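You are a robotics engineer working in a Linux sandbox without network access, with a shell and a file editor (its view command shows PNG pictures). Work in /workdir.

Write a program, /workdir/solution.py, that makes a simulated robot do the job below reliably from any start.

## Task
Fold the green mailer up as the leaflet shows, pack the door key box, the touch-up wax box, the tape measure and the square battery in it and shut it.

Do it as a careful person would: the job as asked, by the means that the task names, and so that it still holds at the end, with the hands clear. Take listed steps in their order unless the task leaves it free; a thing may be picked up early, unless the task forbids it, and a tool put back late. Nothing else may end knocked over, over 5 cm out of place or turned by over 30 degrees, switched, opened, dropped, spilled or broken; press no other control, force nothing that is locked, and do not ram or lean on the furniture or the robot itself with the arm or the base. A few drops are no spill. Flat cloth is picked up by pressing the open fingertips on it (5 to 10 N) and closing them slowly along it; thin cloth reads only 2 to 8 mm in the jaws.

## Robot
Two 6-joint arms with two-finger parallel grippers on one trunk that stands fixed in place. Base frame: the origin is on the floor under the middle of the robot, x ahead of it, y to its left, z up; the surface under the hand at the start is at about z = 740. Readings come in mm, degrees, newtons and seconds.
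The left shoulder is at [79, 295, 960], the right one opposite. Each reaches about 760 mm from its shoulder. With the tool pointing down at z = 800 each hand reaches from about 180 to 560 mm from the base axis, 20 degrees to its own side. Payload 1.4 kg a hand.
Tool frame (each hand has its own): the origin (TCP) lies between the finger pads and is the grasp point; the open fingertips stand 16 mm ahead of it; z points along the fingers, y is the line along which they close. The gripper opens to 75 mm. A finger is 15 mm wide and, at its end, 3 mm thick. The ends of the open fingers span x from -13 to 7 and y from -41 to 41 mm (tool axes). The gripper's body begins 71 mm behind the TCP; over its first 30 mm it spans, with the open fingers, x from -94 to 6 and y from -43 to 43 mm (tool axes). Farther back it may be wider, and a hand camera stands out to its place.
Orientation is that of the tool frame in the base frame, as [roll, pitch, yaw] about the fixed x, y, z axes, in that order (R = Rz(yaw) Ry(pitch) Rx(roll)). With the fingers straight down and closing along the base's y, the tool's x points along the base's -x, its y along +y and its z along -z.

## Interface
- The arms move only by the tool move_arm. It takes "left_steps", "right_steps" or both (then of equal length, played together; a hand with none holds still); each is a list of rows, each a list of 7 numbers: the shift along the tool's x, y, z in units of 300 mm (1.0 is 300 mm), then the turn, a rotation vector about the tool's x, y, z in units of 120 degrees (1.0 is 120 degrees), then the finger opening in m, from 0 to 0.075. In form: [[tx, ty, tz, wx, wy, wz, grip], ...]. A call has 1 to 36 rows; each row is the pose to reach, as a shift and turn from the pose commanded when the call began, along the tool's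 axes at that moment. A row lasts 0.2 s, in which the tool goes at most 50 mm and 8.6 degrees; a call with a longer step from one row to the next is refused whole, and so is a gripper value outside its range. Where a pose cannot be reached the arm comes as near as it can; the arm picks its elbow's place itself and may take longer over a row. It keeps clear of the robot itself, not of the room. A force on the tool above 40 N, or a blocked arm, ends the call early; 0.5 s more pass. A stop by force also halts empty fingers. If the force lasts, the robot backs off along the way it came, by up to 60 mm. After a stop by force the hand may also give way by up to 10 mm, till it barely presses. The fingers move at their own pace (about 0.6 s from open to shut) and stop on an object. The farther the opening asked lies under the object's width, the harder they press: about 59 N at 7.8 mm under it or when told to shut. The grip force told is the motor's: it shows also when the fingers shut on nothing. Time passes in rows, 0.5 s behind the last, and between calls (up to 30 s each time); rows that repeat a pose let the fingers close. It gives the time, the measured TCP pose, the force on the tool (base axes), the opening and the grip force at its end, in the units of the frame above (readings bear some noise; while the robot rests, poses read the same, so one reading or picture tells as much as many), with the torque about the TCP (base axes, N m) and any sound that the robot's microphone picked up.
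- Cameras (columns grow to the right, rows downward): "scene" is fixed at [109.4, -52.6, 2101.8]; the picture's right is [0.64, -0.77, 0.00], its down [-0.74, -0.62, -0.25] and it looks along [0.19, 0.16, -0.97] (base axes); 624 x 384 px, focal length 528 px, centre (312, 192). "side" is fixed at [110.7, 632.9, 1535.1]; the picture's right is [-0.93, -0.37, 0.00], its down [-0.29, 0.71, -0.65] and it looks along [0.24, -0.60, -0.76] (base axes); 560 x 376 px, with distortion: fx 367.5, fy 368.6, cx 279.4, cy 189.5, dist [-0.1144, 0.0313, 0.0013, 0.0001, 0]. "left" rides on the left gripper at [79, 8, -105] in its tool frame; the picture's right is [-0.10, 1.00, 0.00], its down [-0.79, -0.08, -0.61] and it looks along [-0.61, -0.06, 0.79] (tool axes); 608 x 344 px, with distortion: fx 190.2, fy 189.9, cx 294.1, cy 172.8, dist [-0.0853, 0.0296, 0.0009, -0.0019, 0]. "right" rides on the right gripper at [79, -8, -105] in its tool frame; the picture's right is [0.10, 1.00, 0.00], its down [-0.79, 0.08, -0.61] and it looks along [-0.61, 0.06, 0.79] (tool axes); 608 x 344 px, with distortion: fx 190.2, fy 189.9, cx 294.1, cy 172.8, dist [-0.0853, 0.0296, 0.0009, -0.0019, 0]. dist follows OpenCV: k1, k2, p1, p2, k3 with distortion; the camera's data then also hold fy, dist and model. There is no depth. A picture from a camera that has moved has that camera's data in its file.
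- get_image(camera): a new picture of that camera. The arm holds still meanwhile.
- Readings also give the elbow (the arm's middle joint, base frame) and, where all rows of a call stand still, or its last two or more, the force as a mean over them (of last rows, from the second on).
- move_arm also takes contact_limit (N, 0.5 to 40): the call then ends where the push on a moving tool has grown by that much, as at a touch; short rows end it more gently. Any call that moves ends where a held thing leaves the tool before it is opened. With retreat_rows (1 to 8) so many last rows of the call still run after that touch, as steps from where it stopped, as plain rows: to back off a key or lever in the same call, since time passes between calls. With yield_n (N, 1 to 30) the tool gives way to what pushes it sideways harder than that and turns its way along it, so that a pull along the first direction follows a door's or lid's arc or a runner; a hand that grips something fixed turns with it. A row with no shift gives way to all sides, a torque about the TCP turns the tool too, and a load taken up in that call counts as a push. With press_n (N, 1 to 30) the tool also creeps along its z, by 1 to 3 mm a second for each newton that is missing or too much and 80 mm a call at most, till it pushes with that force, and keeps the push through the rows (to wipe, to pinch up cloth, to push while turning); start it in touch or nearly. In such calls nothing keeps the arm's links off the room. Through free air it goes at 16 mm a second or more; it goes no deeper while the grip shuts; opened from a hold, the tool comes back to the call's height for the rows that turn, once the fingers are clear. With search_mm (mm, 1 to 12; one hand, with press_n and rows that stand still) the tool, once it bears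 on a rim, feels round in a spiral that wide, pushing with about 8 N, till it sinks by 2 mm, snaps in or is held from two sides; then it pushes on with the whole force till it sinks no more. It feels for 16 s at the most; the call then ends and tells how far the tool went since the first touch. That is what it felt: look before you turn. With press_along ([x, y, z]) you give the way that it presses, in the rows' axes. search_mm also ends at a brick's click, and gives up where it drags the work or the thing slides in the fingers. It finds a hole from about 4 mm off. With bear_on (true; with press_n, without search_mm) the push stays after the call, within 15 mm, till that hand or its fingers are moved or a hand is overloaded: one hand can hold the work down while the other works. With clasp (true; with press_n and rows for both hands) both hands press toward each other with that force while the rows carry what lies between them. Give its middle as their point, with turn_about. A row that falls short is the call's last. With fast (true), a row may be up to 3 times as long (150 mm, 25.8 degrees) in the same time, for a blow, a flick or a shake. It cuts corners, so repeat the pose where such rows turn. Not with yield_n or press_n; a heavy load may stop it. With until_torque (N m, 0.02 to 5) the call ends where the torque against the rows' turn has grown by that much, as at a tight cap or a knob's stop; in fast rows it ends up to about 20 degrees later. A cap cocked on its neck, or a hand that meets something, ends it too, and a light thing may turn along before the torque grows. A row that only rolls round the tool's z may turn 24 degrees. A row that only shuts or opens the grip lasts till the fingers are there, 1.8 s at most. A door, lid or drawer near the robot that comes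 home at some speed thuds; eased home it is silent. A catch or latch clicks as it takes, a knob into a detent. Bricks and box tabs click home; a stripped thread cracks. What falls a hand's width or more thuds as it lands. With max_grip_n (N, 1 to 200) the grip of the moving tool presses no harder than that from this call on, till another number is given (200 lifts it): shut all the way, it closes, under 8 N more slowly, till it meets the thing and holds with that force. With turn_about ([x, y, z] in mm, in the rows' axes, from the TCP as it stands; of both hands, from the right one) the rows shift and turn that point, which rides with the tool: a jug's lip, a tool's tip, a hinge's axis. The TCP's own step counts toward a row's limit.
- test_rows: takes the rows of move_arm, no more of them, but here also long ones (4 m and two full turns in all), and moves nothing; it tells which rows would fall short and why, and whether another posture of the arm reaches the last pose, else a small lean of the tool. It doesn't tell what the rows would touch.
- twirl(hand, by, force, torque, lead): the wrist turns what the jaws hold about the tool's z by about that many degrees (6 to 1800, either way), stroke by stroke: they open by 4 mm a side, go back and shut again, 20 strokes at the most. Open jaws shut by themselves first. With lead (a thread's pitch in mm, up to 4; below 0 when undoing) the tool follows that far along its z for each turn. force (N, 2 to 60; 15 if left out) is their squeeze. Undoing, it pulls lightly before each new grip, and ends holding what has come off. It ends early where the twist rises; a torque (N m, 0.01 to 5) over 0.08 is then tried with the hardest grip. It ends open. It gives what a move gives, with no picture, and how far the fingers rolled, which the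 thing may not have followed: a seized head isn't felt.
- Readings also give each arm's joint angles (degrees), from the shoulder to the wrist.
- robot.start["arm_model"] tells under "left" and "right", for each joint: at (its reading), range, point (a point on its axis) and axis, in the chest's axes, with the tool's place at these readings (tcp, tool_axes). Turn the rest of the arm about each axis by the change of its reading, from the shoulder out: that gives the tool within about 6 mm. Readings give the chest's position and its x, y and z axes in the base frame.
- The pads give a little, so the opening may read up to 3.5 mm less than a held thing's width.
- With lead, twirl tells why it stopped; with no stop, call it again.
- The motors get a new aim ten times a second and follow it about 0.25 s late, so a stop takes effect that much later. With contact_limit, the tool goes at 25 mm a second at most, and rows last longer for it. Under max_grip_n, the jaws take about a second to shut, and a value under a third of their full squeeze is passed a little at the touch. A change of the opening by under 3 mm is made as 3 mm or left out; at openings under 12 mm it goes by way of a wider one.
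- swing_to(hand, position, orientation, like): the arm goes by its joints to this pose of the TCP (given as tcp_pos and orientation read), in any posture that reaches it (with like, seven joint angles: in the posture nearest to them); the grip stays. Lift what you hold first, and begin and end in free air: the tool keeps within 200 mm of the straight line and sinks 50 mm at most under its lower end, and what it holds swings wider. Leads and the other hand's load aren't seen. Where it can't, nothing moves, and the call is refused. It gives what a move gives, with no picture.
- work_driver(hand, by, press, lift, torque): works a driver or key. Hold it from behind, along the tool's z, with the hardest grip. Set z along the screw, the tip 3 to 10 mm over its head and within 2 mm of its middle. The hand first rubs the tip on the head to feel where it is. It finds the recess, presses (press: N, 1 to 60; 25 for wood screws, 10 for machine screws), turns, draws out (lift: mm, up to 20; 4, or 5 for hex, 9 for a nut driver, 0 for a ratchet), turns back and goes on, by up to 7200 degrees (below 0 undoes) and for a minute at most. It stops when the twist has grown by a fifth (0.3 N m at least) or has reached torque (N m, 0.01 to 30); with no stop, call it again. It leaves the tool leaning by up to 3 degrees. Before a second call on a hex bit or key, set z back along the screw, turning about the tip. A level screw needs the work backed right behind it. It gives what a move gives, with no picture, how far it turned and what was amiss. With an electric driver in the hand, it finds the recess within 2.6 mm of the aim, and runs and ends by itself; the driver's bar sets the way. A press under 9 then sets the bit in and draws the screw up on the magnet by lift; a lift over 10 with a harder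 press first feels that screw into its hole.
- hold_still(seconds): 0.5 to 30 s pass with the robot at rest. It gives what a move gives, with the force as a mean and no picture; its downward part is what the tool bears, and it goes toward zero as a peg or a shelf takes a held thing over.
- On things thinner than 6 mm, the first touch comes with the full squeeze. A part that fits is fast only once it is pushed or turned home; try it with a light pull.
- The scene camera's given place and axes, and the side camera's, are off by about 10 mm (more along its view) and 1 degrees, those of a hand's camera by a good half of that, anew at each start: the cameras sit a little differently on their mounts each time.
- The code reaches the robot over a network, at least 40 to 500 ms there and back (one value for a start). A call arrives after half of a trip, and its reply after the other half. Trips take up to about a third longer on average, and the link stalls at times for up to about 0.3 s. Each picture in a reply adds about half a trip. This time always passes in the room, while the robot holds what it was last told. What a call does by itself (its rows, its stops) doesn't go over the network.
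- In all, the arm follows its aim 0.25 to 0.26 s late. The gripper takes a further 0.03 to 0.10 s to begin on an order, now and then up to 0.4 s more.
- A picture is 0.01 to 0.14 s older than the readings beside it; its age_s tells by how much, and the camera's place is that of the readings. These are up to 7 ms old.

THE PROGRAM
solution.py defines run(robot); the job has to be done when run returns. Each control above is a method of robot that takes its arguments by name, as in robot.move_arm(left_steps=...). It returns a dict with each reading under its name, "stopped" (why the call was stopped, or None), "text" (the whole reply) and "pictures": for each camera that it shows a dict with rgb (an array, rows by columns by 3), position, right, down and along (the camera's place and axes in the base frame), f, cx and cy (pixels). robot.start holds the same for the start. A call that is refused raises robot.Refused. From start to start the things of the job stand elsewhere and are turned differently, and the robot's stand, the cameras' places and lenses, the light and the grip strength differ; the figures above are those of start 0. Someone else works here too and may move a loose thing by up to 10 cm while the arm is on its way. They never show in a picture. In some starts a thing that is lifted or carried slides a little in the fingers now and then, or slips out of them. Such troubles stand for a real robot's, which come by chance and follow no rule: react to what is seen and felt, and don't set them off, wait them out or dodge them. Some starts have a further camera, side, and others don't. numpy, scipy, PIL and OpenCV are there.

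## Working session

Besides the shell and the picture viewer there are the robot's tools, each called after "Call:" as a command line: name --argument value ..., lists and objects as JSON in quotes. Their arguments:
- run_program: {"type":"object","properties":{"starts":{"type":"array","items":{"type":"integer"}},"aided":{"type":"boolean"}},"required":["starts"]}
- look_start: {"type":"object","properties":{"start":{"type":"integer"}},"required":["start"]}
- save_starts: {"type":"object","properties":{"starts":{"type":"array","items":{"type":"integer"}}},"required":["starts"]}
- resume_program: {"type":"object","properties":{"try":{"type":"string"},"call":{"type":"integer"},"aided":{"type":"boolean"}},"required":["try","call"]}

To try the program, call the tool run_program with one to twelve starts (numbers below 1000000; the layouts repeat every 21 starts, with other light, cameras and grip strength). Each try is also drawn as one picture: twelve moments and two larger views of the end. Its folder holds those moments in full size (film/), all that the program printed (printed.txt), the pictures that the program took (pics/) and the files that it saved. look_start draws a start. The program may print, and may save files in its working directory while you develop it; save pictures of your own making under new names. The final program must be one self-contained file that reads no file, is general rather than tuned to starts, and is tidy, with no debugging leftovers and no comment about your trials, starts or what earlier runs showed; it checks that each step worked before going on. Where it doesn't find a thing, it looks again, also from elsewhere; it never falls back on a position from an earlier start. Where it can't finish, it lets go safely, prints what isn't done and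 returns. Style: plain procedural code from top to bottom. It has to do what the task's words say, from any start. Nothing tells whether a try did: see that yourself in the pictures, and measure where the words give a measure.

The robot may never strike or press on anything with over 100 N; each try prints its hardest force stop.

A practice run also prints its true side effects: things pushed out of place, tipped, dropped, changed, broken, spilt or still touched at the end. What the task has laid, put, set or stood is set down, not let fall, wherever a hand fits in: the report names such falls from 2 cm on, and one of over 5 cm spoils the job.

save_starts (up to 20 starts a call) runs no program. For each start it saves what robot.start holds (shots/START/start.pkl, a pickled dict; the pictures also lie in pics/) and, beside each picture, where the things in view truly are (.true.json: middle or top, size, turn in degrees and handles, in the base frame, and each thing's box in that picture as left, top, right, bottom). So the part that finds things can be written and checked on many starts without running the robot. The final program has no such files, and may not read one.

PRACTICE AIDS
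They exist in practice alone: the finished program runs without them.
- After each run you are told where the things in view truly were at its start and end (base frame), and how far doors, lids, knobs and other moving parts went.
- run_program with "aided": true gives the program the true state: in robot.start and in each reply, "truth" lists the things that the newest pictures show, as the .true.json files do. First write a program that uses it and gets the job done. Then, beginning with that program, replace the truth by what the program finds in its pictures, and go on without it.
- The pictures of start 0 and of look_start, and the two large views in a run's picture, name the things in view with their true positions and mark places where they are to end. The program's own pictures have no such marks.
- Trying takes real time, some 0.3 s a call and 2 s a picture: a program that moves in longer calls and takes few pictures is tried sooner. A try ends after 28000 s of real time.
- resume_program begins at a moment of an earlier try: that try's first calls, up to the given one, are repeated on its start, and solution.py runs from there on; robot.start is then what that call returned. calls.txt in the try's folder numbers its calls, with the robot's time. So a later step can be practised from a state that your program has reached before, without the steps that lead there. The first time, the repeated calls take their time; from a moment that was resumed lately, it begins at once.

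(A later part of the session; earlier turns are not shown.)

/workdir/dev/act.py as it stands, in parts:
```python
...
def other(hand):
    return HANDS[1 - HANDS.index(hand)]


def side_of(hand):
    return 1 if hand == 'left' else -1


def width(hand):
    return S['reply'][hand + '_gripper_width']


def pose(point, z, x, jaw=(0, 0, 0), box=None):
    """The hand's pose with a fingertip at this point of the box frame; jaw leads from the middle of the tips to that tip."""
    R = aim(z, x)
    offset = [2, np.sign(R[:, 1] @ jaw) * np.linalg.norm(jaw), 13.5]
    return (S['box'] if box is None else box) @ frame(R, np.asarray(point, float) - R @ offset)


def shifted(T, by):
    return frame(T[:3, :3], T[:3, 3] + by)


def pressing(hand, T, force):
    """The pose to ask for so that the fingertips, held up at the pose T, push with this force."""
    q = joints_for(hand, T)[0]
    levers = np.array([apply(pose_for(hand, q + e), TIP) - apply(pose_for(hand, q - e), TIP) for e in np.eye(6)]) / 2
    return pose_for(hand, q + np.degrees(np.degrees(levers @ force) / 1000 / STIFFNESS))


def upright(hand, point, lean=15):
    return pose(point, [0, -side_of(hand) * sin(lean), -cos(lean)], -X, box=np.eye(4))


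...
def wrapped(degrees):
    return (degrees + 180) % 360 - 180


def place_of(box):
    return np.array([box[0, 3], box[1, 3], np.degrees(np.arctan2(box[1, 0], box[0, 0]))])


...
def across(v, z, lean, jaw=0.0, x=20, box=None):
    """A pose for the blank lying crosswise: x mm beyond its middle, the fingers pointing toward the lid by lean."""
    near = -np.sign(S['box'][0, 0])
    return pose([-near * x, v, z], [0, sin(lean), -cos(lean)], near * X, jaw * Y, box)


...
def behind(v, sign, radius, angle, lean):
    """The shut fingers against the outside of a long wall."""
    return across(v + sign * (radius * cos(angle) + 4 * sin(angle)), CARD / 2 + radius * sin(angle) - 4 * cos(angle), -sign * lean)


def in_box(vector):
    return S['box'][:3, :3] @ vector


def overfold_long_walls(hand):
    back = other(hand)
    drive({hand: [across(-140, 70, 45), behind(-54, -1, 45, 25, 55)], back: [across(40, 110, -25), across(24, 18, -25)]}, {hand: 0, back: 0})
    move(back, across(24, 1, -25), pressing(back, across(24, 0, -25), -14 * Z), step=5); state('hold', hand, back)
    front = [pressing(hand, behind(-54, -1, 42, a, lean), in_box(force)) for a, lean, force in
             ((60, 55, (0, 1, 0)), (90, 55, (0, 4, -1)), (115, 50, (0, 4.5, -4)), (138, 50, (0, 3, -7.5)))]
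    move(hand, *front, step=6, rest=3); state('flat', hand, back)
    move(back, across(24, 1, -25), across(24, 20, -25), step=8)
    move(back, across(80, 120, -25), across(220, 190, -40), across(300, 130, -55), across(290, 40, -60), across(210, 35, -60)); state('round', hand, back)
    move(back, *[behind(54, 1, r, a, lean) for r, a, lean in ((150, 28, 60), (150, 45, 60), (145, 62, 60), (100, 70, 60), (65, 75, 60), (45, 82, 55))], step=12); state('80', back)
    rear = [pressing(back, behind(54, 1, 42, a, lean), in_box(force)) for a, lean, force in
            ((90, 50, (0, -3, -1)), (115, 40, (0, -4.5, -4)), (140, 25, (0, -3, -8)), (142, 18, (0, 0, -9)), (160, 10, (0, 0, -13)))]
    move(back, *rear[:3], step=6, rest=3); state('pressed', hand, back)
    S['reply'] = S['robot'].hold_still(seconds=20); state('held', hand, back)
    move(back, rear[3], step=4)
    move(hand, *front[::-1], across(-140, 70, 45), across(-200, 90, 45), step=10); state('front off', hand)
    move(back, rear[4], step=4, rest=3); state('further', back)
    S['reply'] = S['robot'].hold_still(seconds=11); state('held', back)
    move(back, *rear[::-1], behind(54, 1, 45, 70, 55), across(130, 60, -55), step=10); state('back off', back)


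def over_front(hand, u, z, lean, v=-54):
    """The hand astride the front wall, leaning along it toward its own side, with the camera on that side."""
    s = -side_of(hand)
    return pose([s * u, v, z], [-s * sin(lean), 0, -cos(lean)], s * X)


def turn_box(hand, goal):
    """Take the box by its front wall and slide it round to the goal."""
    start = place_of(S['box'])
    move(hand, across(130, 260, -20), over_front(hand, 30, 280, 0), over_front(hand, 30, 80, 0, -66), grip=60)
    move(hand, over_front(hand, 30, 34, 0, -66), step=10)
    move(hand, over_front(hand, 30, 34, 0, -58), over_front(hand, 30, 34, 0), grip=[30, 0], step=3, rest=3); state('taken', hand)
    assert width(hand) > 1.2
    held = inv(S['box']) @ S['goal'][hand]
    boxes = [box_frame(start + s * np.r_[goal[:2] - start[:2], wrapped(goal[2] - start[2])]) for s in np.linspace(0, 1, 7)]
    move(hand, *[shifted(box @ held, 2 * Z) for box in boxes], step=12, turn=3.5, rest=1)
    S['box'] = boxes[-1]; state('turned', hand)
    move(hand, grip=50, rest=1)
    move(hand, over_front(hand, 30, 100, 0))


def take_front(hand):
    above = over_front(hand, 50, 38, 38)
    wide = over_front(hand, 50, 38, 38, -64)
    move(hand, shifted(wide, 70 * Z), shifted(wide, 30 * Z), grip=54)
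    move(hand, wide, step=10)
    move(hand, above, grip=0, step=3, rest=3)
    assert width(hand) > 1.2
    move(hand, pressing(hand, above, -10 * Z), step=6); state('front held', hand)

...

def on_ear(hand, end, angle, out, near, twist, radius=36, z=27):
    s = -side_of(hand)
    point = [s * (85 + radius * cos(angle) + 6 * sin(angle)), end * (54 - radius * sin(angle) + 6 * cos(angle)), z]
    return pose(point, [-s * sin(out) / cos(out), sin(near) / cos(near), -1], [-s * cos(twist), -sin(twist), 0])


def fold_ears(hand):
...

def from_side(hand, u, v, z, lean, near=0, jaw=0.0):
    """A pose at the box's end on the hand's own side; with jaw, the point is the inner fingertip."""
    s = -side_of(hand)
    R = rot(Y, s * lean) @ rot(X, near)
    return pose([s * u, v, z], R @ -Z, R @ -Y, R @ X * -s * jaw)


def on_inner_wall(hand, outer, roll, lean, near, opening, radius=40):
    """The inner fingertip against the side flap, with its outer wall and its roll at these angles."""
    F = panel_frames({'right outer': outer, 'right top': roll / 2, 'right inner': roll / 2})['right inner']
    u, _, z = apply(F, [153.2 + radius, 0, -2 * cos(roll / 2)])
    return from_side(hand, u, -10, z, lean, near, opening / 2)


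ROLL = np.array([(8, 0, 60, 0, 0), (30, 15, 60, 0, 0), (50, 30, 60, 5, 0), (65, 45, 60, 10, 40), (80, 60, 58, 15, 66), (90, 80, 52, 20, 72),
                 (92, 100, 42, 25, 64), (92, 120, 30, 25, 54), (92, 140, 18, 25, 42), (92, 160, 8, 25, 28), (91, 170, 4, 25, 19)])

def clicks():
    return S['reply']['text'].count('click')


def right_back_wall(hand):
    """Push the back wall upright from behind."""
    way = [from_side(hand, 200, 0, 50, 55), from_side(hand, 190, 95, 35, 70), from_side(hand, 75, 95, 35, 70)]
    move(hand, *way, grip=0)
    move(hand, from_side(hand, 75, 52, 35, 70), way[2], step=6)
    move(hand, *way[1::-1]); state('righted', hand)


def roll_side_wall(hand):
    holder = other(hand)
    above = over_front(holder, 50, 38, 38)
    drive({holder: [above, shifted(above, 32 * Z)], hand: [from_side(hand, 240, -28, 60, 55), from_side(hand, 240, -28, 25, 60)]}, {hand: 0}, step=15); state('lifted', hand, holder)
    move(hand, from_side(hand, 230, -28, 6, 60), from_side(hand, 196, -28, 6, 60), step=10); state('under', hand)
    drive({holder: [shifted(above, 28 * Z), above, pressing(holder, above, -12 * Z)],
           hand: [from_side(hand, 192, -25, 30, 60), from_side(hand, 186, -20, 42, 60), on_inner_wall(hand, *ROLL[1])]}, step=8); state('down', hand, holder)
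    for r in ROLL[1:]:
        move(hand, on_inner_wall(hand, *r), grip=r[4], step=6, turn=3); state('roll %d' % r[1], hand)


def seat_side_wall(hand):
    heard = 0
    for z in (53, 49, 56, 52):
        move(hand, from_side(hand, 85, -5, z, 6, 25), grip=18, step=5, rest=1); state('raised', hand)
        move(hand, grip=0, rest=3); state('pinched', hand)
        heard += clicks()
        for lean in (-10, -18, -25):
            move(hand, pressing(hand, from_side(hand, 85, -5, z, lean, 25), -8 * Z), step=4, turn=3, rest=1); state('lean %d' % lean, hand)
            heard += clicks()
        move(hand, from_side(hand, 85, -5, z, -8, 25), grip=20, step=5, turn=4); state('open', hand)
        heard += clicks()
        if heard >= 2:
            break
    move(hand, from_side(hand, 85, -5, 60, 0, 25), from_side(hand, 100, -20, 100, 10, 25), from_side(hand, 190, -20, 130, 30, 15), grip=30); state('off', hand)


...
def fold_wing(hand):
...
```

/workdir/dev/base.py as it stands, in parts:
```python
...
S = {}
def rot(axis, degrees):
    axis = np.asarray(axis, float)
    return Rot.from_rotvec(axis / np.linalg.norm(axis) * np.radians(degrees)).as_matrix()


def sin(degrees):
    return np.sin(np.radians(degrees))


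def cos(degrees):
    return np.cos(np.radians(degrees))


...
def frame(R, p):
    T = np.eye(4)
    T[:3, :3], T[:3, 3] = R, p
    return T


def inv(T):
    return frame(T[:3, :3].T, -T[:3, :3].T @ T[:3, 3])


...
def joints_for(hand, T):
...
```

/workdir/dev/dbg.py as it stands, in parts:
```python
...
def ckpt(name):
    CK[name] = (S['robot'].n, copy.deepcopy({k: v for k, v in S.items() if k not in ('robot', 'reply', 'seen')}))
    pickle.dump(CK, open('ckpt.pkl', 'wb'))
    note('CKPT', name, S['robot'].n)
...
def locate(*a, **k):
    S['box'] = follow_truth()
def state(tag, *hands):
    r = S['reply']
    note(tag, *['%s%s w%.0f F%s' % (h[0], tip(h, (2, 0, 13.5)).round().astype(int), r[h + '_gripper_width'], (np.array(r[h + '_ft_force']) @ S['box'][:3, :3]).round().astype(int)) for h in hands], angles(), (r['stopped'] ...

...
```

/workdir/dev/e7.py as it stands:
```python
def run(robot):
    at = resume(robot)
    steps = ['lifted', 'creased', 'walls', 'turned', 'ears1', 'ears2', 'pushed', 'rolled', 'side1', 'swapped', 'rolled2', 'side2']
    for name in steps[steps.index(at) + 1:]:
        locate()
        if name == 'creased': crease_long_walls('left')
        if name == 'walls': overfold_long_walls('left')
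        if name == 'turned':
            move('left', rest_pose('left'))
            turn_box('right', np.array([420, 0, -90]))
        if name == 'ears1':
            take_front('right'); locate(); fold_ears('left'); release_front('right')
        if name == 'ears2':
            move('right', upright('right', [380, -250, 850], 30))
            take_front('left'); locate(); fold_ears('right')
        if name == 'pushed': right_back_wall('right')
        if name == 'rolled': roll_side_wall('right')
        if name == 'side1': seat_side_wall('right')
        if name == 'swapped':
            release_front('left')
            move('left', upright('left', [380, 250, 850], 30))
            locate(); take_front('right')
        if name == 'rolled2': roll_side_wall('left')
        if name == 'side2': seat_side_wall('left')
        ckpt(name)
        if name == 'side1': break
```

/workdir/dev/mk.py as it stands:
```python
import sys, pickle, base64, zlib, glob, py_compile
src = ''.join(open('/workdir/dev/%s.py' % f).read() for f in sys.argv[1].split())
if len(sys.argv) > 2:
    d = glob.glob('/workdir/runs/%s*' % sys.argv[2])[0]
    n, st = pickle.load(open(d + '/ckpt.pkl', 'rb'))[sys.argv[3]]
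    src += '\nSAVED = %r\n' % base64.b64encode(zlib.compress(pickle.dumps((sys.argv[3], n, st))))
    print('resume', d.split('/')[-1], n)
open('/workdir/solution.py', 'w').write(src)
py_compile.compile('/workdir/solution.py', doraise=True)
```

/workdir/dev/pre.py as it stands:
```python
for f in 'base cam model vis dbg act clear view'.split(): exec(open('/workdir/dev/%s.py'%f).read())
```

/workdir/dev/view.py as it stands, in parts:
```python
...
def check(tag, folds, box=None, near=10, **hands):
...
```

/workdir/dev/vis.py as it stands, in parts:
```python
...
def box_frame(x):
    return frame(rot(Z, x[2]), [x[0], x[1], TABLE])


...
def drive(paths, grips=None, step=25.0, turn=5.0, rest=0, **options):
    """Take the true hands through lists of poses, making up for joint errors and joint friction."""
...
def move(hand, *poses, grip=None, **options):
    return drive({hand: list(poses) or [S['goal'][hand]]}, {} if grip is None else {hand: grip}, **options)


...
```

View /workdir/tmp/m.png

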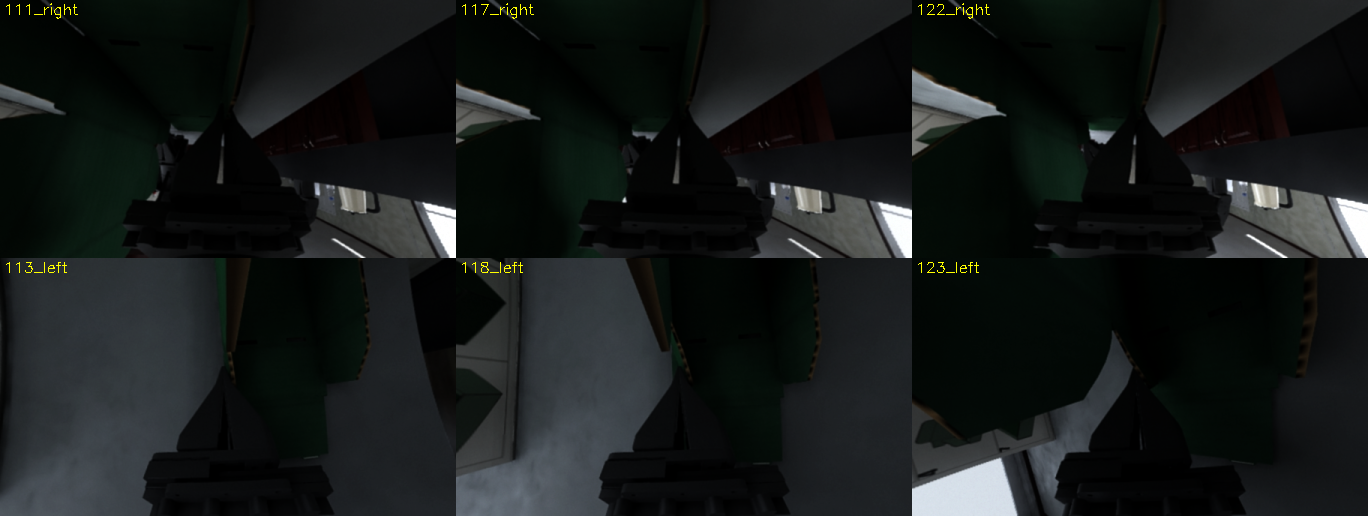

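```bash
cd /workdir
python3 - <<'EOF'
s=open('dev/act.py').read()
a=s.index("    rear = [pressing(back")
b=s.index("def on_ear")
s=s[:a]+'''    rear = [pressing(back, behind(54, 1, 42, a, lean), in_box(force)) for a, lean, force in
            ((90, 50, (0, -3, -1)), (115, 40, (0, -4.5, -4)), (140, 25, (0, -3, -8)))]
    move(back, *rear, step=6, rest=3); state('pressed', hand, back)
    S['reply'] = S['robot'].hold_still(seconds=25); state('held', hand, back)
    move(back, *rear[::-1], behind(54, 1, 45, 70, 55), across(130, 60, -55), step=10); state('back off', back)
    move(hand, *front[::-1], across(-140, 70, 45), step=10); state('front off', hand)


def over_front(hand, u, z, lean, wall=90, out=0):
    """The hand astride the front wall, leaning along it toward its own side, with the camera on that side."""
    s = -side_of(hand)
    box = S['box'] @ frame(rot(X, 90 - wall), [0, -54, 0])
    return pose([s * u, -out, z], [-s * sin(lean), 0, -cos(lean)], s * X, box=box)


def turn_box(hand, goal):
    """Take the box by its front wall and slide it round to the goal."""
    start = place_of(S['box'])
    move(hand, across(130, 260, -20), over_front(hand, 30, 280, 0), over_front(hand, 30, 80, 0, 84, 5), grip=60)
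    move(hand, over_front(hand, 30, 34, 0, 84, 5), step=10)
    move(hand, over_front(hand, 30, 34, 0, 84), grip=0, rest=3); state('taken', hand)
    assert width(hand) > 1.2
    held = inv(S['box']) @ S['goal'][hand]
    boxes = [box_frame(start + s * np.r_[goal[:2] - start[:2], wrapped(goal[2] - start[2])]) for s in np.linspace(0, 1, 7)]
    move(hand, *[shifted(box @ held, 2 * Z) for box in boxes], step=12, turn=3.5, rest=1)
    S['box'] = boxes[-1]; state('turned', hand)
    move(hand, grip=50, rest=1)
    move(hand, over_front(hand, 30, 100, 0, 84))


def holding(hand, wall):
    return over_front(hand, 50, 38, 38, wall)


def take_front(hand, wall):
    wide = over_front(hand, 50, 38, 38, 82, 4)
    move(hand, shifted(wide, 70 * Z), shifted(wide, 30 * Z), grip=54)
    move(hand, wide, step=10)
    move(hand, holding(hand, 82), grip=0, rest=3)
    assert width(hand) > 1.2
    move(hand, pressing(hand, holding(hand, wall), -10 * Z), step=6); state('front held', hand)


def release_front(hand):
    move(hand, holding(hand, 86), step=8)
    move(hand, grip=44, rest=1)
    move(hand, shifted(holding(hand, 86), 70 * Z))


'''+s[b:]
a=s.index("def on_ear")
b=s.index("def from_side")
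s=s[:a]+'''def on_ear(hand, end, angle, out, near, twist, z, radius=36):
    s = -side_of(hand)
    point = [s * (85 + radius * cos(angle) + 6 * sin(angle)), end * (58 - radius * sin(angle) + 6 * cos(angle)), z]
    return pose(point, [-s * sin(out) / cos(out), sin(near) / cos(near), -1], [-s * cos(twist), -sin(twist), 0])


EAR_COURSE = {1: np.array([(-35, 42, -15, 0, 23), (10, 42, -12, 0, 23), (45, 42, 0, 0, 27), (90, 38, 20, 10, 30), (125, 32, 28, 10, 28), (160, 28, 32, 10, 27)]),
              -1: np.array([(-35, 30, 10, 20, 24), (0, 30, 10, 20, 24), (45, 30, 5, 20, 27), (90, 30, 0, 15, 27), (125, 25, -5, 15, 27), (160, 25, -10, 15, 27)])}


def between(table, value):
    return [np.interp(value, table[:, 0], column) for column in table.T]


def fold_ear(hand, end):
    s = -side_of(hand)
    angles = np.arange(-35, 161, 15)
    path = [on_ear(hand, end, *between(EAR_COURSE[end], a)) for a in angles]
    push = [in_box([-s * sin(a), -end * cos(a), 0]) * np.clip(a / 10, 0, 2.5) for a in angles]
    move(hand, shifted(path[0], in_box([s * 70, 0, 50])), shifted(path[0], in_box([s * 40, 0, 10])), path[0], grip=0); state('at ear', hand)
    for k in range(0, 14, 2):
        move(hand, *[pressing(hand, T, F) for T, F in zip(path[k:k + 2], push[k:])], step=8); state('ear %d' % angles[k + 1], hand)
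    move(hand, rest=10); state('ear', hand, other(hand))
    move(hand, *path[:-7:-1], shifted(path[-7], in_box([s * 70, 0, 20])), step=15); state('let go', hand)


'''+s[b:]
s=s.replace("above = over_front(holder, 50, 38, 38)\n","above = holding(holder, 90)\n")
open('dev/act.py','w').write(s)
s=open('dev/e7.py').read()
s=s.replace("take_front('right'); locate(); fold_ears('left')","take_front('right', 83); locate(); fold_ear('left', 1); fold_ear('left', -1)")
s=s.replace("take_front('left'); locate(); fold_ears('right')","take_front('left', 83); locate(); fold_ear('right', 1); fold_ear('right', -1)")
s=s.replace("locate(); take_front('right')\n","locate(); take_front('right', 90)\n")
s=s.replace("if name == 'side1': break","if name == 'pushed': break")
open('dev/e7.py','w').write(s)
EOF
python3 dev/mk.py "base cam model vis dbg act e7" 023 creased
cat > tmp/p5.py <<'EOF'
exec(open('/workdir/dev/pre.py').read())
S['box']=box_frame([420,0,-90])
W={'front':90,'back':82}
for s in ('right ','left '):
    W.update({s+'front ear':90,s+'back ear':90})
L=(holding('left',90),3)
for u,z,lean,near in ((100,80,70,0),(68,64,80,0),(68,64,80,15),(68,64,85,10),(68,64,75,10)):
    check('%d %d'%(lean,near),{**W,'right outer':90,'right top':85},left=L,right=(from_side('right',u,-5,z,lean,near),0),near=12)
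    print(joints_for('right',from_side('right',u,-5,z,lean,near))[0])
EOF
python3 tmp/p5.py
```

```text
resume 023_start11 47
70 0 | L m55 slab151, f+~front 0, f+~LFE 8, f-~front 0, f-~LFE 8, R m18 slab148, pair 137(f+)
[  4.4  47.5 103.2  17.3  20.5  12.8]
80 0 | L m55 slab151, f+~front 0, f+~LFE 8, f-~front 0, f-~LFE 8, R m11 slab148, f+~RW 10, f+~RO 8, f+~RT 5, f+~RI 1, f-~RBE 11, f-~RO 2, f-~RT 0, f-~RI 0, pair 118(f+)
[  7.8  54.5 109.6 -21.7  12.7  38.3]
80 15 | L m55 slab151, f+~front 0, f+~LFE 8, f-~front 0, f-~LFE 8, R m20 slab117, f+~RO 8, f+~RT 5, f+~RI 1, f-~RFE 12, f-~RO 2, f-~RT 0, f-~RI 0, pair 116(f+)
[  7.9  54.8 126.9 -68.3  25.   66. ]
85 10 | L m55 slab151, f+~front 0, f+~LFE 8, f-~front 0, f-~LFE 8, R m12 slab127, f+~RO 6, f+~RT 4, f+~RI 1, f-~RFE 11, f-~RBE 11, f-~RO 0, f-~RT 0, f-~RI 0, pair 117(f+)
[  7.4  61.  121.3 -76.2  18.1  73.8]
75 10 | L m55 slab151, f+~front 0, f+~LFE 8, f-~front 0, f-~LFE 8, R m22 slab127, f+~RO 9, f+~RT 6, f+~RI 1, f-~RO 4, f-~RT 1, f-~RI 0, pair 116(f+)
[  8.2  49.2 122.2 -41.8  23.6  50.1]
```

Call:
resume_program --try "023_start11" --call 47 --aided true

```text
start 11: the program ran to its end; ended at 354 s after 72 calls; force stops 0; side effects: welcome box front is still touched; picture: runs/036_start11/film.png
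truly, at the start (base frame, mm): green mailer middle [469.0, 137.0, 741.0], turned 179.0 degrees; door key box middle [395.0, 387.0, 748.0], turned 0.0 degrees; green mailer inside top [469.0, 133.0, 743.0], turned 179.0 degrees; touch-up wax box middle [521.0, 399.0, 748.0], turned 165.0 degrees; tape measure middle [532.0, -152.0, 748.0], turned 99.0 degrees; square battery middle [340.0, -327.0, 748.0], turned -6.0 degrees; green mailer right front ear middle [362.0, 221.0, 741.0], turned to -0.0 degrees (shut 90.0, open 0.0); green mailer right inner wall middle [287.0, 140.0, 741.0], turned to 0.0 degrees (shut 90.0, open 0.0); green mailer right wall top middle [319.0, 140.0, 741.0], turned to 0.0 degrees (shut 90.0, open 0.0); green mailer right outer wall middle [351.0, 139.0, 741.0], turned to 0.0 degrees (shut 90.0, open 0.0); green mailer front wall middle [471.0, 219.0, 741.0], turned to -0.0 degrees (shut 90.0, open 0.0); green mailer right back ear middle [358.0, 57.0, 741.0], turned to 0.0 degrees (shut 90.0, open 0.0); green mailer back wall middle [467.0, 53.0, 741.0], turned to 0.0 degrees (shut 90.0, open 0.0); green mailer left front ear middle [579.0, 216.0, 741.0], turned to -0.0 degrees (shut 90.0, open 0.0); green mailer right lid wing middle [367.0, -26.0, 742.0], turned to -0.0 degrees (shut 90.0, open 0.0); green mailer left outer wall middle [586.0, 134.0, 741.0], turned to -0.0 degrees (shut 90.0, open 0.0)
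truly, at the end (base frame, mm): green mailer middle [429.0, 5.0, 742.0], turned -90.0 degrees; door key box middle [395.0, 387.0, 748.0], turned 0.0 degrees; green mailer inside top [433.0, 5.0, 743.0], turned -90.0 degrees; touch-up wax box middle [521.0, 399.0, 748.0], turned 165.0 degrees; tape measure middle [531.0, -156.0, 748.0], turned 103.0 degrees; square battery middle [340.0, -327.0, 748.0], turned -6.0 degrees; green mailer left front ear middle [394.0, 86.0, 772.0], turned to 99.0 degrees (shut 90.0, open 0.0); green mailer front wall middle [371.0, 5.0, 770.0], turned to 81.9 degrees (shut 90.0, open 0.0); green mailer right inner wall middle [430.0, -177.0, 742.0], turned to -0.0 degrees (shut 90.0, open 0.0); green mailer right wall top middle [430.0, -145.0, 742.0], turned to -0.1 degrees (shut 90.0, open 0.0); green mailer left outer wall middle [428.0, 123.0, 742.0], turned to 0.5 degrees (shut 90.0, open 0.0); green mailer left back ear middle [462.0, 91.0, 772.0], turned to 88.7 degrees (shut 90.0, open 0.0); green mailer right outer wall middle [429.0, -112.0, 742.0], turned to 0.5 degrees (shut 90.0, open 0.0); green mailer left wall top middle [428.0, 155.0, 742.0], turned to -0.0 degrees (shut 90.0, open 0.0); green mailer right back ear middle [463.0, -80.0, 772.0], turned to 90.1 degrees (shut 90.0, open 0.0); green mailer back wall middle [486.0, 5.0, 771.0], turned to 83.6 degrees (shut 90.0, open 0.0)
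truly, parts that move: green mailer right front ear turns from 90 (shut) to 0 (open) degrees: -0 at the start, -3.2 to 169.2 on the way, 96.3 at the end; green mailer right inner wall turns from 90 (shut) to 0 (open) degrees: 0 at the start, 0 to 0 on the way, -0 at the end; green mailer right wall top turns from 90 (shut) to 0 (open) degrees: 0 at the start, -0.1 to 0 on the way, -0.1 at the end; green mailer right outer wall turns from 90 (shut) to 0 (open) degrees: 0 at the start, 0 to 0.7 on the way, 0.5 at the end; green mailer front wall turns from 90 (shut) to 0 (open) degrees: -0 at the start, -0 to 136.4 on the way, 81.9 at the end; green mailer right back ear turns from 90 (shut) to 0 (open) degrees: 0 at the start, -1.1 to 157.1 on the way, 90.1 at the end; green mailer back wall turns from 90 (shut) to 0 (open) degrees: 0 at the start, 0 to 141.8 on the way, 83.6 at the end; green mailer left front ear turns from 90 (shut) to 0 (open) degrees: -0 at the start, -3.2 to 172 on the way, 99 at the end
```

```bash
cd /workdir; cat runs/036*/log.txt | cut -c1-160 | tail -n +7 | head -62
```

```text
back off r[-20 131  56] w0 F[-4 -2 -3] box(374,61,0;175,0) BW=83 FW=136 LBE=-1 LFE=-2 RFE=-2 
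front off l[ -19 -138   68] w0 F[ 0  0 -3] box(371,46,1;174,0) BW=82 FW=81 LBE=-1 LFE=-1 RBE=-1 RFE=-1 
CKPT walls 57
taken r[ 34 -53  32] w2 F[4 4 2] box(369,40,1;173,0) BW=80 FW=84 LFE=-1 RBE=-1 RFE=-1 
turned r[ 28 -56  33] w2 F[-6  5 -2] box(417,3,2;-91,1) BW=79 FW=84 LFE=-1 RBE=-1 RFE=-1 
CKPT turned 64
front held r[ 52 -61  36] w3 F[ 0 -2 12] box(419,2,0;-90,0) BW=78 FW=84 LFE=-1 RBE=-1 RFE=-1 
at ear l[-109   85   28] w0 F[-1  7 -2] box(419,2,1;-90,0) BW=78 FW=84 LBE=-1 RBE=-1 RFE=-1 
ear -20 l[-116   75   20] w0 F[ 0 10 -3] box(419,2,1;-90,0) BW=78 FW=84 LBE=-1 RBE=-1 RFE=-1 
ear 10 l[-121   55   20] w0 F[ 0  7 -3] box(419,2,1;-90,0) FW=84 LBE=10 LFE=-1 RBE=-1 RFE=-1 
ear 40 l[-114   29   22] w0 F[-2  5 -4] box(418,2,1;-90,0) FW=84 LBE=50 LFE=-1 RBE=-1 RFE=-1 
ear 70 l[-98  16  27] w0 F[-2  5 -4] box(418,2,1;-90,0) BW=86 FW=84 LBE=81 LFE=-1 RFE=-1 
ear 100 l[-78  18  31] w0 F[-2  5 -4] box(418,2,1;-90,0) BW=80 FW=84 LBE=108 LFE=-1 RFE=-1 
ear 130 l[-62  30  32] w0 F[-1  4 -4] box(419,2,1;-90,0) BW=74 FW=84 LBE=133 LFE=-1 RFE=-1 
ear 160 l[-53  50  36] w0 F[-4 -5  3] box(419,2,0;-90,0) BW=65 FW=84 LBE=155 LFE=-1 RFE=-1 
ear l[-53  52  37] w0 F[-2 -4  2] r[ 51 -63  36] w3 F[ 0 -3 13] box(419,2,0;-90,0) BW=62 FW=84 LBE=155 LFE=-1 RFE=-1 
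let go l[-173   26   49] w0 F[ 2 -4  3] box(419,2,0;-90,0) FW=84 LBE=89 LFE=-1 RBE=-1 RFE=-1 
at ear l[-111  -85   24] w0 F[-2 -5  3] box(419,2,1;-90,0) BW=64 FW=84 LBE=89 LFE=-1 RBE=-1 RFE=-1 
ear -20 l[-116  -75   25] w0 F[ 1 -4  2] box(419,2,0;-90,0) BW=64 FW=84 LBE=89 LFE=-1 RBE=-1 RFE=-1 
ear 10 l[-121  -56   26] w0 F[ 1 -5  2] box(419,2,0;-90,0) BW=64 FW=84 LBE=89 LFE=11 RBE=-1 RFE=-1 
ear 40 l[-113  -35   30] w0 F[-1 -6  2] box(421,1,1;-91,0) BW=64 FW=84 LBE=89 LFE=37 RBE=-1 RFE=-1 
ear 70 l[-99 -24  31] w0 F[-2 -6  2] box(421,1,1;-91,0) BW=64 FW=84 LBE=89 LFE=73 RBE=-1 RFE=-1 
ear 100 l[-79 -21  32] w0 F[-2 -5  2] box(421,1,1;-91,0) BW=64 FW=84 LBE=89 LFE=111 RBE=-1 RFE=-1 
ear 130 l[-61 -33  31] w0 F[-2 -4  2] box(421,1,1;-91,0) BW=64 FW=84 LBE=89 LFE=149 RBE=-1 RFE=-1 
ear 160 l[-53 -46  28] w0 F[-3 -5  3] box(421,1,1;-91,0) BW=64 FW=84 LBE=89 LFE=172 RBE=-1 RFE=-1 
ear l[-53 -47  28] w0 F[-1  3  2] r[ 52 -62  36] w3 F[ 0 -1 12] box(420,1,1;-91,0) BW=64 FW=84 LBE=89 LFE=172 RBE=-1 RFE=-1 
let go l[-172  -28   44] w0 F[ 1 -1 -3] box(420,1,1;-91,0) BW=64 FW=84 LBE=89 LFE=99 RBE=-1 RFE=-1 
CKPT ears1 91
front held l[-53 -60  36] w3 F[ 1 -4 12] box(427,4,1;-91,0) BW=67 FW=82 LBE=89 LFE=99 RFE=-1 
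at ear r[109  79  22] w0 F[ 0 -4  3] box(427,4,1;-91,0) BW=67 FW=82 LBE=89 LFE=99 RBE=-1 
ear -20 r[116  73  20] w0 F[ 0  9 -4] box(427,4,1;-91,0) BW=67 FW=82 LBE=89 LFE=99 RBE=-1 
ear 10 r[119  52  20] w0 F[ 0  8 -3] box(427,4,1;-91,0) FW=82 LBE=89 LFE=99 RBE=6 RFE=-1 
ear 40 r[115  31  22] w0 F[ 2  6 -4] box(427,4,2;-91,2) FW=83 LBE=89 LFE=99 RBE=33 RFE=-1 
ear 70 r[99 17 26] w0 F[ 2  5 -4] box(427,4,1;-91,0) BW=89 FW=82 LBE=89 LFE=99 RBE=77 RFE=-1 
ear 100 r[80 16 30] w0 F[ 1  5 -4] box(427,4,1;-91,0) BW=79 FW=82 LBE=89 LFE=99 RBE=108 RFE=-1 
ear 130 r[61 31 33] w0 F[-1  4 -4] box(427,4,1;-91,0) BW=72 FW=82 LBE=89 LFE=99 RBE=140 RFE=-1 
ear 160 r[52 50 37] w0 F[ 3 -5  2] box(427,4,1;-91,0) BW=56 FW=82 LBE=89 LFE=99 RBE=157 RFE=-1 
ear r[52 51 37] w0 F[ 2 -4  4] l[-53 -60  36] w3 F[-1 -2 12] box(427,4,0;-91,0) BW=56 FW=82 LBE=89 LFE=99 RBE=157 RFE=-1 
let go r[174  30  49] w0 F[-2 -5  2] box(427,4,1;-91,0) FW=82 LBE=89 LFE=99 RBE=90 RFE=-1 
at ear r[110 -89  23] w0 F[ 1 -4  3] box(427,4,1;-91,0) BW=63 FW=82 LBE=89 LFE=99 RBE=90 RFE=-1 
ear -20 r[116 -76  24] w0 F[ 0 -4  3] box(427,4,1;-91,0) BW=63 FW=82 LBE=89 LFE=99 RBE=90 
ear 10 r[120 -59  26] w0 F[ 0 -4  2] box(428,4,1;-90,0) BW=63 FW=82 LBE=89 LFE=99 RBE=90 RFE=16 
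ear 40 r[113 -33  30] w0 F[ 2 -6  2] box(429,5,1;-89,0) BW=63 FW=82 LBE=89 LFE=99 RBE=90 RFE=52 
ear 70 r[ 99 -20  32] w0 F[ 3 -5  2] box(429,5,1;-89,0) FW=82 LBE=89 LFE=99 RBE=90 RFE=78 
ear 100 r[ 78 -21  33] w0 F[ 2 -5  2] box(429,5,1;-89,0) BW=63 FW=82 LBE=89 LFE=99 RBE=90 RFE=107 
ear 130 r[ 59 -32  30] w0 F[ 4 -5  1] box(429,5,1;-89,0) BW=63 FW=82 LBE=89 LFE=99 RBE=90 RFE=139 
ear 160 r[ 51 -49  28] w0 F[ 2 -5  2] box(429,5,1;-89,0) BW=63 FW=82 LBE=89 LFE=99 RBE=90 RFE=166 
ear r[ 51 -52  28] w0 F[1 1 3] l[-53 -59  36] w3 F[ 1 -2 12] box(429,5,1;-89,0) BW=63 FW=82 LBE=89 LFE=99 RBE=90 RFE=169 
let go r[174 -27  43] w0 F[ 1  5 -3] box(429,5,1;-90,0) BW=63 FW=82 LBE=89 LFE=99 RBE=90 RFE=96 
CKPT ears2 116
righted r[200  -1  49] w0 F[ 3  7 -2] box(429,5,1;-90,0) BW=84 FW=82 LBE=89 LFE=99 RBE=90 
CKPT pushed 119
```

```bash
cd /workdir; cat > tmp/p6.py <<'EOF'
exec(open('/workdir/dev/pre.py').read())
S['box']=box_frame([420,0,-90])
L=(holding('left',83),3)
for bw in (70,90):
  for a in (-35,-5,10,25,40,55,70,100,130,160):
    W={'front':83,'back':bw,'right back ear':max(a,0)}
    check('%d %d'%(bw,a),W,left=L,right=(on_ear('right',1,*between(EAR_COURSE[1],a)),0),near=9)
EOF
python3 tmp/p6.py | sed 's/L m.*R m/R m/' | cut -c1-170
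```

```text
70 -35 | R m20 slab280, pair 195(cam)
70 -5 | R m24 slab276, f+~RBE 1, f-~RBE 0, pair 187(cam)
70 10 | R m24 slab266, f+~RBE 0, f-~RBE 0, pair 181(cam)
70 25 | R m23 slab254, f+~RBE 0, f-~RBE 0, pair 169(cam)
70 40 | R m22 slab244, f+~RBE 0, f-~RBE 0, pair 156(cam)
70 55 | R m24 slab233, f+~RBE 0, f-~RBE 0, pair 140(cam)
70 70 | R m26 slab215, f+~RBE 0, f-~RBE 0, pair 125(cam)
70 100 | R m25 slab178, f+~RBE 0, f-~RBE 1, pair 88(cam)
70 130 | R m21 slab160, f+~RBE 3, f-~RBE 4, pair 53(cam)
70 160 | R m18 slab161, f+~RBE 6, f-~RBE 8, pair 31(cam)
90 -35 | R m20 slab280, pair 195(cam)
90 -5 | R m24 slab276, f-~RBE 7, pair 187(cam)
90 10 | R m24 slab266, f+~RBE 8, f-~RBE 6, pair 181(cam)
90 25 | R m23 slab254, f+~RBE 7, f-~RBE 4, pair 169(cam)
90 40 | R m22 slab244, f+~RBE 5, f-~RBE 3, pair 156(cam)
90 55 | R m24 slab233, f+~RBE 3, f-~RBE 1, pair 140(cam)
90 70 | R m26 slab215, f+~RBE 1, f-~RBE 0, pair 125(cam)
90 100 | R m25 slab178, f+~RBE 0, f-~RBE 0, pair 88(cam)
90 130 | R m21 slab160, f+~RBE 0, f-~RBE 0, pair 53(cam)
90 160 | R m18 slab161, f+~back 8, f+~RBE 0, f-~RBE 1, body~RW 3, pair 31(cam)
```

```bash
cd /workdir; python3 - <<'EOF'
s=open('dev/act.py').read()
a=s.index("def roll_side_wall")
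b=s.index("def seat_side_wall")
s=s[:a]+'''def raise_side_wall(hand):
    holder = other(hand)
    above = holding(holder, 88)
    drive({holder: [above, shifted(above, 32 * Z)], hand: [from_side(hand, 240, -28, 60, 55), from_side(hand, 240, -28, 25, 60)]}, {hand: 0}, step=15); state('lifted', hand, holder)
    move(hand, from_side(hand, 230, -28, 6, 60), from_side(hand, 196, -28, 6, 60), step=10); state('under', hand)
    drive({holder: [shifted(above, 28 * Z), above, pressing(holder, above, -12 * Z)],
           hand: [from_side(hand, 190, -25, 30, 60), from_side(hand, 175, -20, 40, 60), from_side(hand, 160, -15, 46, 60)]}, step=8); state('down', hand, holder)
    ckpt('entered')


def crease_wall_top(hand):
    s = -side_of(hand)
    for u, z, lean, inward, down in ((143, 64, 64, 1, 0), (119, 78, 68, 2, 0), (92, 83, 72, 3, 0), (78, 81, 76, 5, 2), (69, 73, 80, 4, 5), (66, 64, 82, 2, 8), (66, 60, 82, 2, 10)):
        move(hand, pressing(hand, from_side(hand, u, -5, z, lean, 10), in_box([-s * inward, 0, -down])), step=8); state('top %d %d' % (u, z), hand)
    move(hand, rest=15); state('held', hand)
    move(hand, from_side(hand, 68, -5, 72, 80, 10), from_side(hand, 85, -5, 85, 74, 10), from_side(hand, 120, -5, 80, 66, 10), from_side(hand, 150, -10, 60, 60, 5), step=10); state('sprung', hand)


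def roll_side_wall(hand):
    for r in ROLL[3:]:
        move(hand, on_inner_wall(hand, *r), grip=r[4], step=6, turn=3); state('roll %d' % r[1], hand)


'''+s[b:]
s=s.replace("(125, 25, -5, 15, 27), (160, 25, -10, 15, 27)])","(125, 25, -5, 15, 27), (148, 25, -10, 15, 27)])")
open('dev/act.py','w').write(s)
s=open('dev/e7.py').read()
s=s.replace("'pushed', 'rolled', 'side1', 'swapped', 'rolled2'","'pushed', 'raised', 'topped', 'rolled', 'side1', 'swapped', 'rolled2'")
s=s.replace("        if name == 'rolled': roll","        if name == 'raised': raise_side_wall('right')\n        if name == 'topped': crease_wall_top('right')\n        if name == 'rolled': roll")
s=s.replace("if name == 'rolled2': roll","if name == 'rolled2': raise_side_wall('left'); locate(); crease_wall_top('left'); roll")
s=s.replace("if name == 'pushed': break","if name == 'side1': break")
open('dev/e7.py','w').write(s)
EOF
python3 dev/mk.py "base cam model vis dbg act e7" 036 pushed
```

```text
resume 036_start11 119
```

Call:
resume_program --try "036_start11" --call 119 --aided true

```text
start 11: the program ran to its end; ended at 414 s after 27 calls; force stops 0; side effects: welcome box front is still touched; picture: runs/037_start11/film.png
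truly, at the start (base frame, mm): green mailer middle [469.0, 137.0, 741.0], turned 179.0 degrees; door key box middle [395.0, 387.0, 748.0], turned 0.0 degrees; green mailer inside top [469.0, 133.0, 743.0], turned 179.0 degrees; touch-up wax box middle [521.0, 399.0, 748.0], turned 165.0 degrees; tape measure middle [532.0, -152.0, 748.0], turned 99.0 degrees; square battery middle [340.0, -327.0, 748.0], turned -6.0 degrees; green mailer right front ear middle [362.0, 221.0, 741.0], turned to -0.0 degrees (shut 90.0, open 0.0); green mailer right inner wall middle [287.0, 140.0, 741.0], turned to 0.0 degrees (shut 90.0, open 0.0); green mailer right wall top middle [319.0, 140.0, 741.0], turned to 0.0 degrees (shut 90.0, open 0.0); green mailer right outer wall middle [351.0, 139.0, 741.0], turned to 0.0 degrees (shut 90.0, open 0.0); green mailer front wall middle [471.0, 219.0, 741.0], turned to -0.0 degrees (shut 90.0, open 0.0); green mailer right back ear middle [358.0, 57.0, 741.0], turned to 0.0 degrees (shut 90.0, open 0.0); green mailer back wall middle [467.0, 53.0, 741.0], turned to 0.0 degrees (shut 90.0, open 0.0); green mailer left front ear middle [579.0, 216.0, 741.0], turned to -0.0 degrees (shut 90.0, open 0.0); green mailer right lid wing middle [367.0, -26.0, 742.0], turned to -0.0 degrees (shut 90.0, open 0.0); green mailer left outer wall middle [586.0, 134.0, 741.0], turned to -0.0 degrees (shut 90.0, open 0.0)
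truly, at the end (base frame, mm): green mailer middle [430.0, 14.0, 742.0], turned -88.0 degrees; door key box middle [395.0, 387.0, 748.0], turned 0.0 degrees; green mailer inside top [434.0, 14.0, 743.0], turned -88.0 degrees; touch-up wax box middle [521.0, 399.0, 748.0], turned 165.0 degrees; tape measure middle [531.0, -156.0, 748.0], turned 103.0 degrees; square battery middle [340.0, -327.0, 748.0], turned -6.0 degrees; green mailer left front ear middle [396.0, 94.0, 770.0], turned to 99.0 degrees (shut 90.0, open 0.0); green mailer front wall middle [375.0, 12.0, 770.0], turned to 89.3 degrees (shut 90.0, open 0.0); green mailer left back ear middle [459.0, 100.0, 770.0], turned to 88.6 degrees (shut 90.0, open 0.0); green mailer left outer wall middle [426.0, 131.0, 742.0], turned to 1.0 degrees (shut 90.0, open 0.0); green mailer left wall top middle [426.0, 164.0, 743.0], turned to -0.0 degrees (shut 90.0, open 0.0); green mailer back wall middle [485.0, 16.0, 771.0], turned to 88.0 degrees (shut 90.0, open 0.0); green mailer right lid wing middle [490.0, -83.0, 853.0], turned to 0.2 degrees (shut 90.0, open 0.0); green mailer left lid wing middle [484.0, 114.0, 853.0], turned to 0.6 degrees (shut 90.0, open 0.0); green mailer lid middle [487.0, 16.0, 853.0], turned to -0.2 degrees (shut 90.0, open 0.0); green mailer right wall top middle [432.0, -71.0, 801.0], turned to 77.8 degrees (shut 90.0, open 0.0)
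truly, parts that move: green mailer right front ear turns from 90 (shut) to 0 (open) degrees: -0 at the start, -3.2 to 169.2 on the way, 89.5 at the end; green mailer right inner wall turns from 90 (shut) to 0 (open) degrees: 0 at the start, 0 to 102.8 on the way, 101.3 at the end; green mailer right wall top turns from 90 (shut) to 0 (open) degrees: 0 at the start, -0.1 to 80.2 on the way, 77.8 at the end; green mailer right outer wall turns from 90 (shut) to 0 (open) degrees: 0 at the start, 0 to 90.7 on the way, 89.6 at the end; green mailer front wall turns from 90 (shut) to 0 (open) degrees: -0 at the start, -0 to 136.4 on the way, 89.3 at the end; green mailer right back ear turns from 90 (shut) to 0 (open) degrees: 0 at the start, -1.1 to 157.1 on the way, 89.5 at the end; green mailer back wall turns from 90 (shut) to 0 (open) degrees: 0 at the start, 0 to 141.8 on the way, 88 at the end; green mailer left front ear turns from 90 (shut) to 0 (open) degrees: -0 at the start, -3.2 to 172 on the way, 99 at the end
```

```bash
cd /workdir; cat runs/037*/log.txt | sed 's/ L[BF]E=[0-9]*//g' | cut -c1-160 | head -42
```

```text
lifted r[241 -31  23] w0 F[-3 -5  3] l[-50 -56  67] w3 F[ 0 -1 -4] box(426,6,15;-90,14) BW=80 FW=73 RFE=96 
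under r[199 -33   3] w0 F[ 4  6 -4] box(425,9,15;-90,13) BW=79 FW=74 RBE=90 RFE=96 ROW=1 
down r[166 -14  41] w0 F[ 4  3 -4] l[-59 -57  37] w3 F[ 0 -1 16] box(428,13,1;-89,0) BW=78 FW=88 RBE=90 RFE=96 RIW=9 ROW=22 RWT=10 
CKPT entered 122
CKPT raised 122
top 143 64 r[143 -10  55] w0 F[ 3  5 -4] box(428,14,1;-89,0) FW=88 RBE=90 RFE=96 RIW=4 ROW=47 RWT=5 
top 119 78 r[117  -8  74] w0 F[ 4  5 -3] box(429,14,1;-89,0) FW=88 RBE=90 RFE=96 RIW=4 ROW=69 RWT=5 
top 92 83 r[88 -9 85] w0 F[2 0 3] box(429,14,1;-89,0) FW=88 RBE=90 RFE=96 RIW=4 ROW=90 RWT=5 
top 78 81 r[75 -9 82] w0 F[4 0 4] box(429,14,1;-89,0) FW=88 RBE=91 RFE=96 RIW=12 ROW=91 RWT=21 
top 69 73 r[ 65 -10  66] w0 F[4 0 6] box(429,14,1;-89,0) BW=78 FW=88 RBE=95 RFE=98 RIW=13 ROW=91 RWT=60 
top 66 64 r[65 -9 61] w0 F[ 3 -4 12] box(429,14,0;-89,0) BW=78 FW=88 RBE=96 RFE=97 RIW=18 ROW=91 RWT=68 
top 66 60 r[ 64 -10  60] w0 F[ 3 -5 13] box(429,14,0;-89,0) BW=79 FW=88 RBE=98 RFE=97 RIW=16 ROW=91 RWT=70 
held r[ 64 -10  59] w0 F[ 2  1 11] box(429,14,0;-89,0) BW=79 FW=88 RBE=99 RFE=97 RIW=13 ROW=91 RWT=74 
sprung r[150  -8  61] w0 F[-3 -5  3] box(429,14,1;-89,0) FW=88 RBE=90 RFE=96 RIW=6 ROW=51 RWT=41 
CKPT topped 131
roll 45 r[113 -12  79] w40 F[ 2  6 -2] box(429,14,1;-89,0) FW=88 RBE=90 RFE=96 RIW=6 ROW=63 RWT=42 
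roll 60 r[ 85 -13  64] w66 F[1 2 3] box(429,14,1;-89,0) FW=88 RBE=90 RFE=96 RIW=8 ROW=76 RWT=54 
roll 80 r[ 70 -12  45] w72 F[ 4  4 -1] box(429,14,1;-89,0) BW=80 FW=88 RBE=91 RFE=96 RIW=13 ROW=89 RWT=64 
roll 100 r[68 -9 39] w62 F[ 2  3 -1] box(429,14,0;-89,0) BW=80 FW=88 RBE=96 RFE=96 RIW=21 ROW=91 RWT=75 
roll 120 r[68 -8 32] w53 F[ 2 -1 -1] box(429,14,0;-89,0) BW=81 FW=88 RBE=97 RFE=96 RIW=38 ROW=91 RWT=78 
roll 140 r[72 -7 29] w41 F[ 3 -4  3] box(429,14,1;-89,0) BW=81 FW=88 RBE=94 RFE=96 RIW=56 ROW=90 RWT=77 
roll 160 r[76 -7 26] w28 F[ 5 -5  4] box(429,14,1;-89,0) BW=81 FW=88 RBE=91 RFE=94 RIW=75 ROW=89 RWT=77 
roll 170 r[81 -7 24] w18 F[ 4 -5  2] box(429,14,1;-89,0) BW=82 FW=88 RBE=89 RFE=91 RIW=89 ROW=89 RWT=78 
CKPT rolled 139
raised r[ 84 -11  44] w18 F[-1  0 -5] box(429,14,3;-89,3) BW=82 FW=91 LOW=1 RBE=89 RFE=89 RIW=88 ROW=88 RWT=71 
pinched r[ 87 -11  44] w10 F[-2  2  0] box(429,14,3;-89,3) BW=82 FW=91 LOW=1 RBE=90 RFE=90 RIW=102 ROW=89 RWT=72 
lean -10 r[ 85 -14  41] w10 F[ 9 -3  5] box(428,13,2;-89,2) BW=82 FW=90 LOW=1 RBE=90 RFE=90 RIW=103 ROW=90 RWT=78 
lean -18 r[ 85 -12  40] w12 F[10 -4  5] box(429,14,2;-89,1) BW=83 FW=90 LOW=1 RBE=90 RFE=90 RIW=100 ROW=90 RWT=80  heard: click, click
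lean -25 r[ 85 -11  40] w14 F[11 -4  7] box(430,14,1;-88,1) BW=83 FW=90 LOW=1 RBE=90 RFE=90 RIW=100 ROW=90 RWT=80 
open r[90 -8 49] w20 F[-4  5 -2] box(430,14,1;-88,0) BW=88 FW=89 LOW=1 RBE=90 RFE=90 RIW=101 ROW=90 RWT=78 
off r[197 -17 128] w30 F[ 0 -7 -1] box(430,14,1;-88,0) BW=88 FW=89 LOW=1 RFE=90 RWT=78 
CKPT side1 146
```

```bash
cd /workdir; python3 - <<'EOF'
s=open('dev/act.py').read()
s=s.replace("(91, 170, 4, 25, 19)])","(91, 170, 4, 25, 19), (90, 180, -2, 25, 12)])")
s=s.replace("return over_front(hand, 50, 38, 38, wall)","return over_front(hand, 44, 38, 36, wall)").replace("over_front(hand, 50, 38, 38, 82, 4)","over_front(hand, 44, 38, 36, 84, 4)").replace("holding(hand, 82), grip=0","holding(hand, 84), grip=0")
s=s.replace("way = [from_side(hand, 200, 0, 50, 55), from_side(hand, 190, 95, 35, 70)","way = [from_side(hand, 200, -5, 50, 58), from_side(hand, 190, 95, 35, 70)")
s=s.replace("""def roll_side_wall(hand):
    for r in ROLL[3:]:
        move(hand, on_inner_wall(hand, *r), grip=r[4], step=6, turn=3); state('roll %d' % r[1], hand)
""","""def roll_side_wall(hand):
    heard = 0
    move(hand, from_side(hand, 160, -10, 60, 60, 5), step=15)
    for r in ROLL[3:]:
        move(hand, on_inner_wall(hand, *r), grip=r[4], step=6, turn=3); state('roll %d' % r[1], hand)
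        heard += clicks()
    S['heard'] = heard
""")
s=s.replace("""    heard = 0
    for z in (53, 49, 56, 52):
""","""    heard = S['heard']
    for z in (36, 46, 52, 49):
        if heard >= 2:
            break
""").replace("""        heard += clicks()
        if heard >= 2:
            break
    move(hand, from_side(hand, 85, -5, 60""","""        heard += clicks()
    move(hand, grip=24, rest=1)
    move(hand, from_side(hand, 85, -5, 60""")
open('dev/act.py','w').write(s)
s=open('dev/e7.py').read()
s=s.replace("if name == 'rolled': roll","if name == 'rolled': right_back_wall('right'); roll")
s=s.replace("'side2']","'side2', 'wing1', 'wing2']")
s=s.replace("        ckpt(name)","""        if name == 'wing1': fold_wing('left')
        if name == 'wing2':
            release_front('right'); move('right', upright('right', [380, -250, 850], 30))
            locate(); take_front('left', 90); locate(); fold_wing('right')
        ckpt(name)""").replace("if name == 'side1': break","")
open('dev/e7.py','w').write(s)
EOF
python3 dev/mk.py "base cam model vis dbg act e7" 037 topped
```

```text
resume 037_start11 131
```

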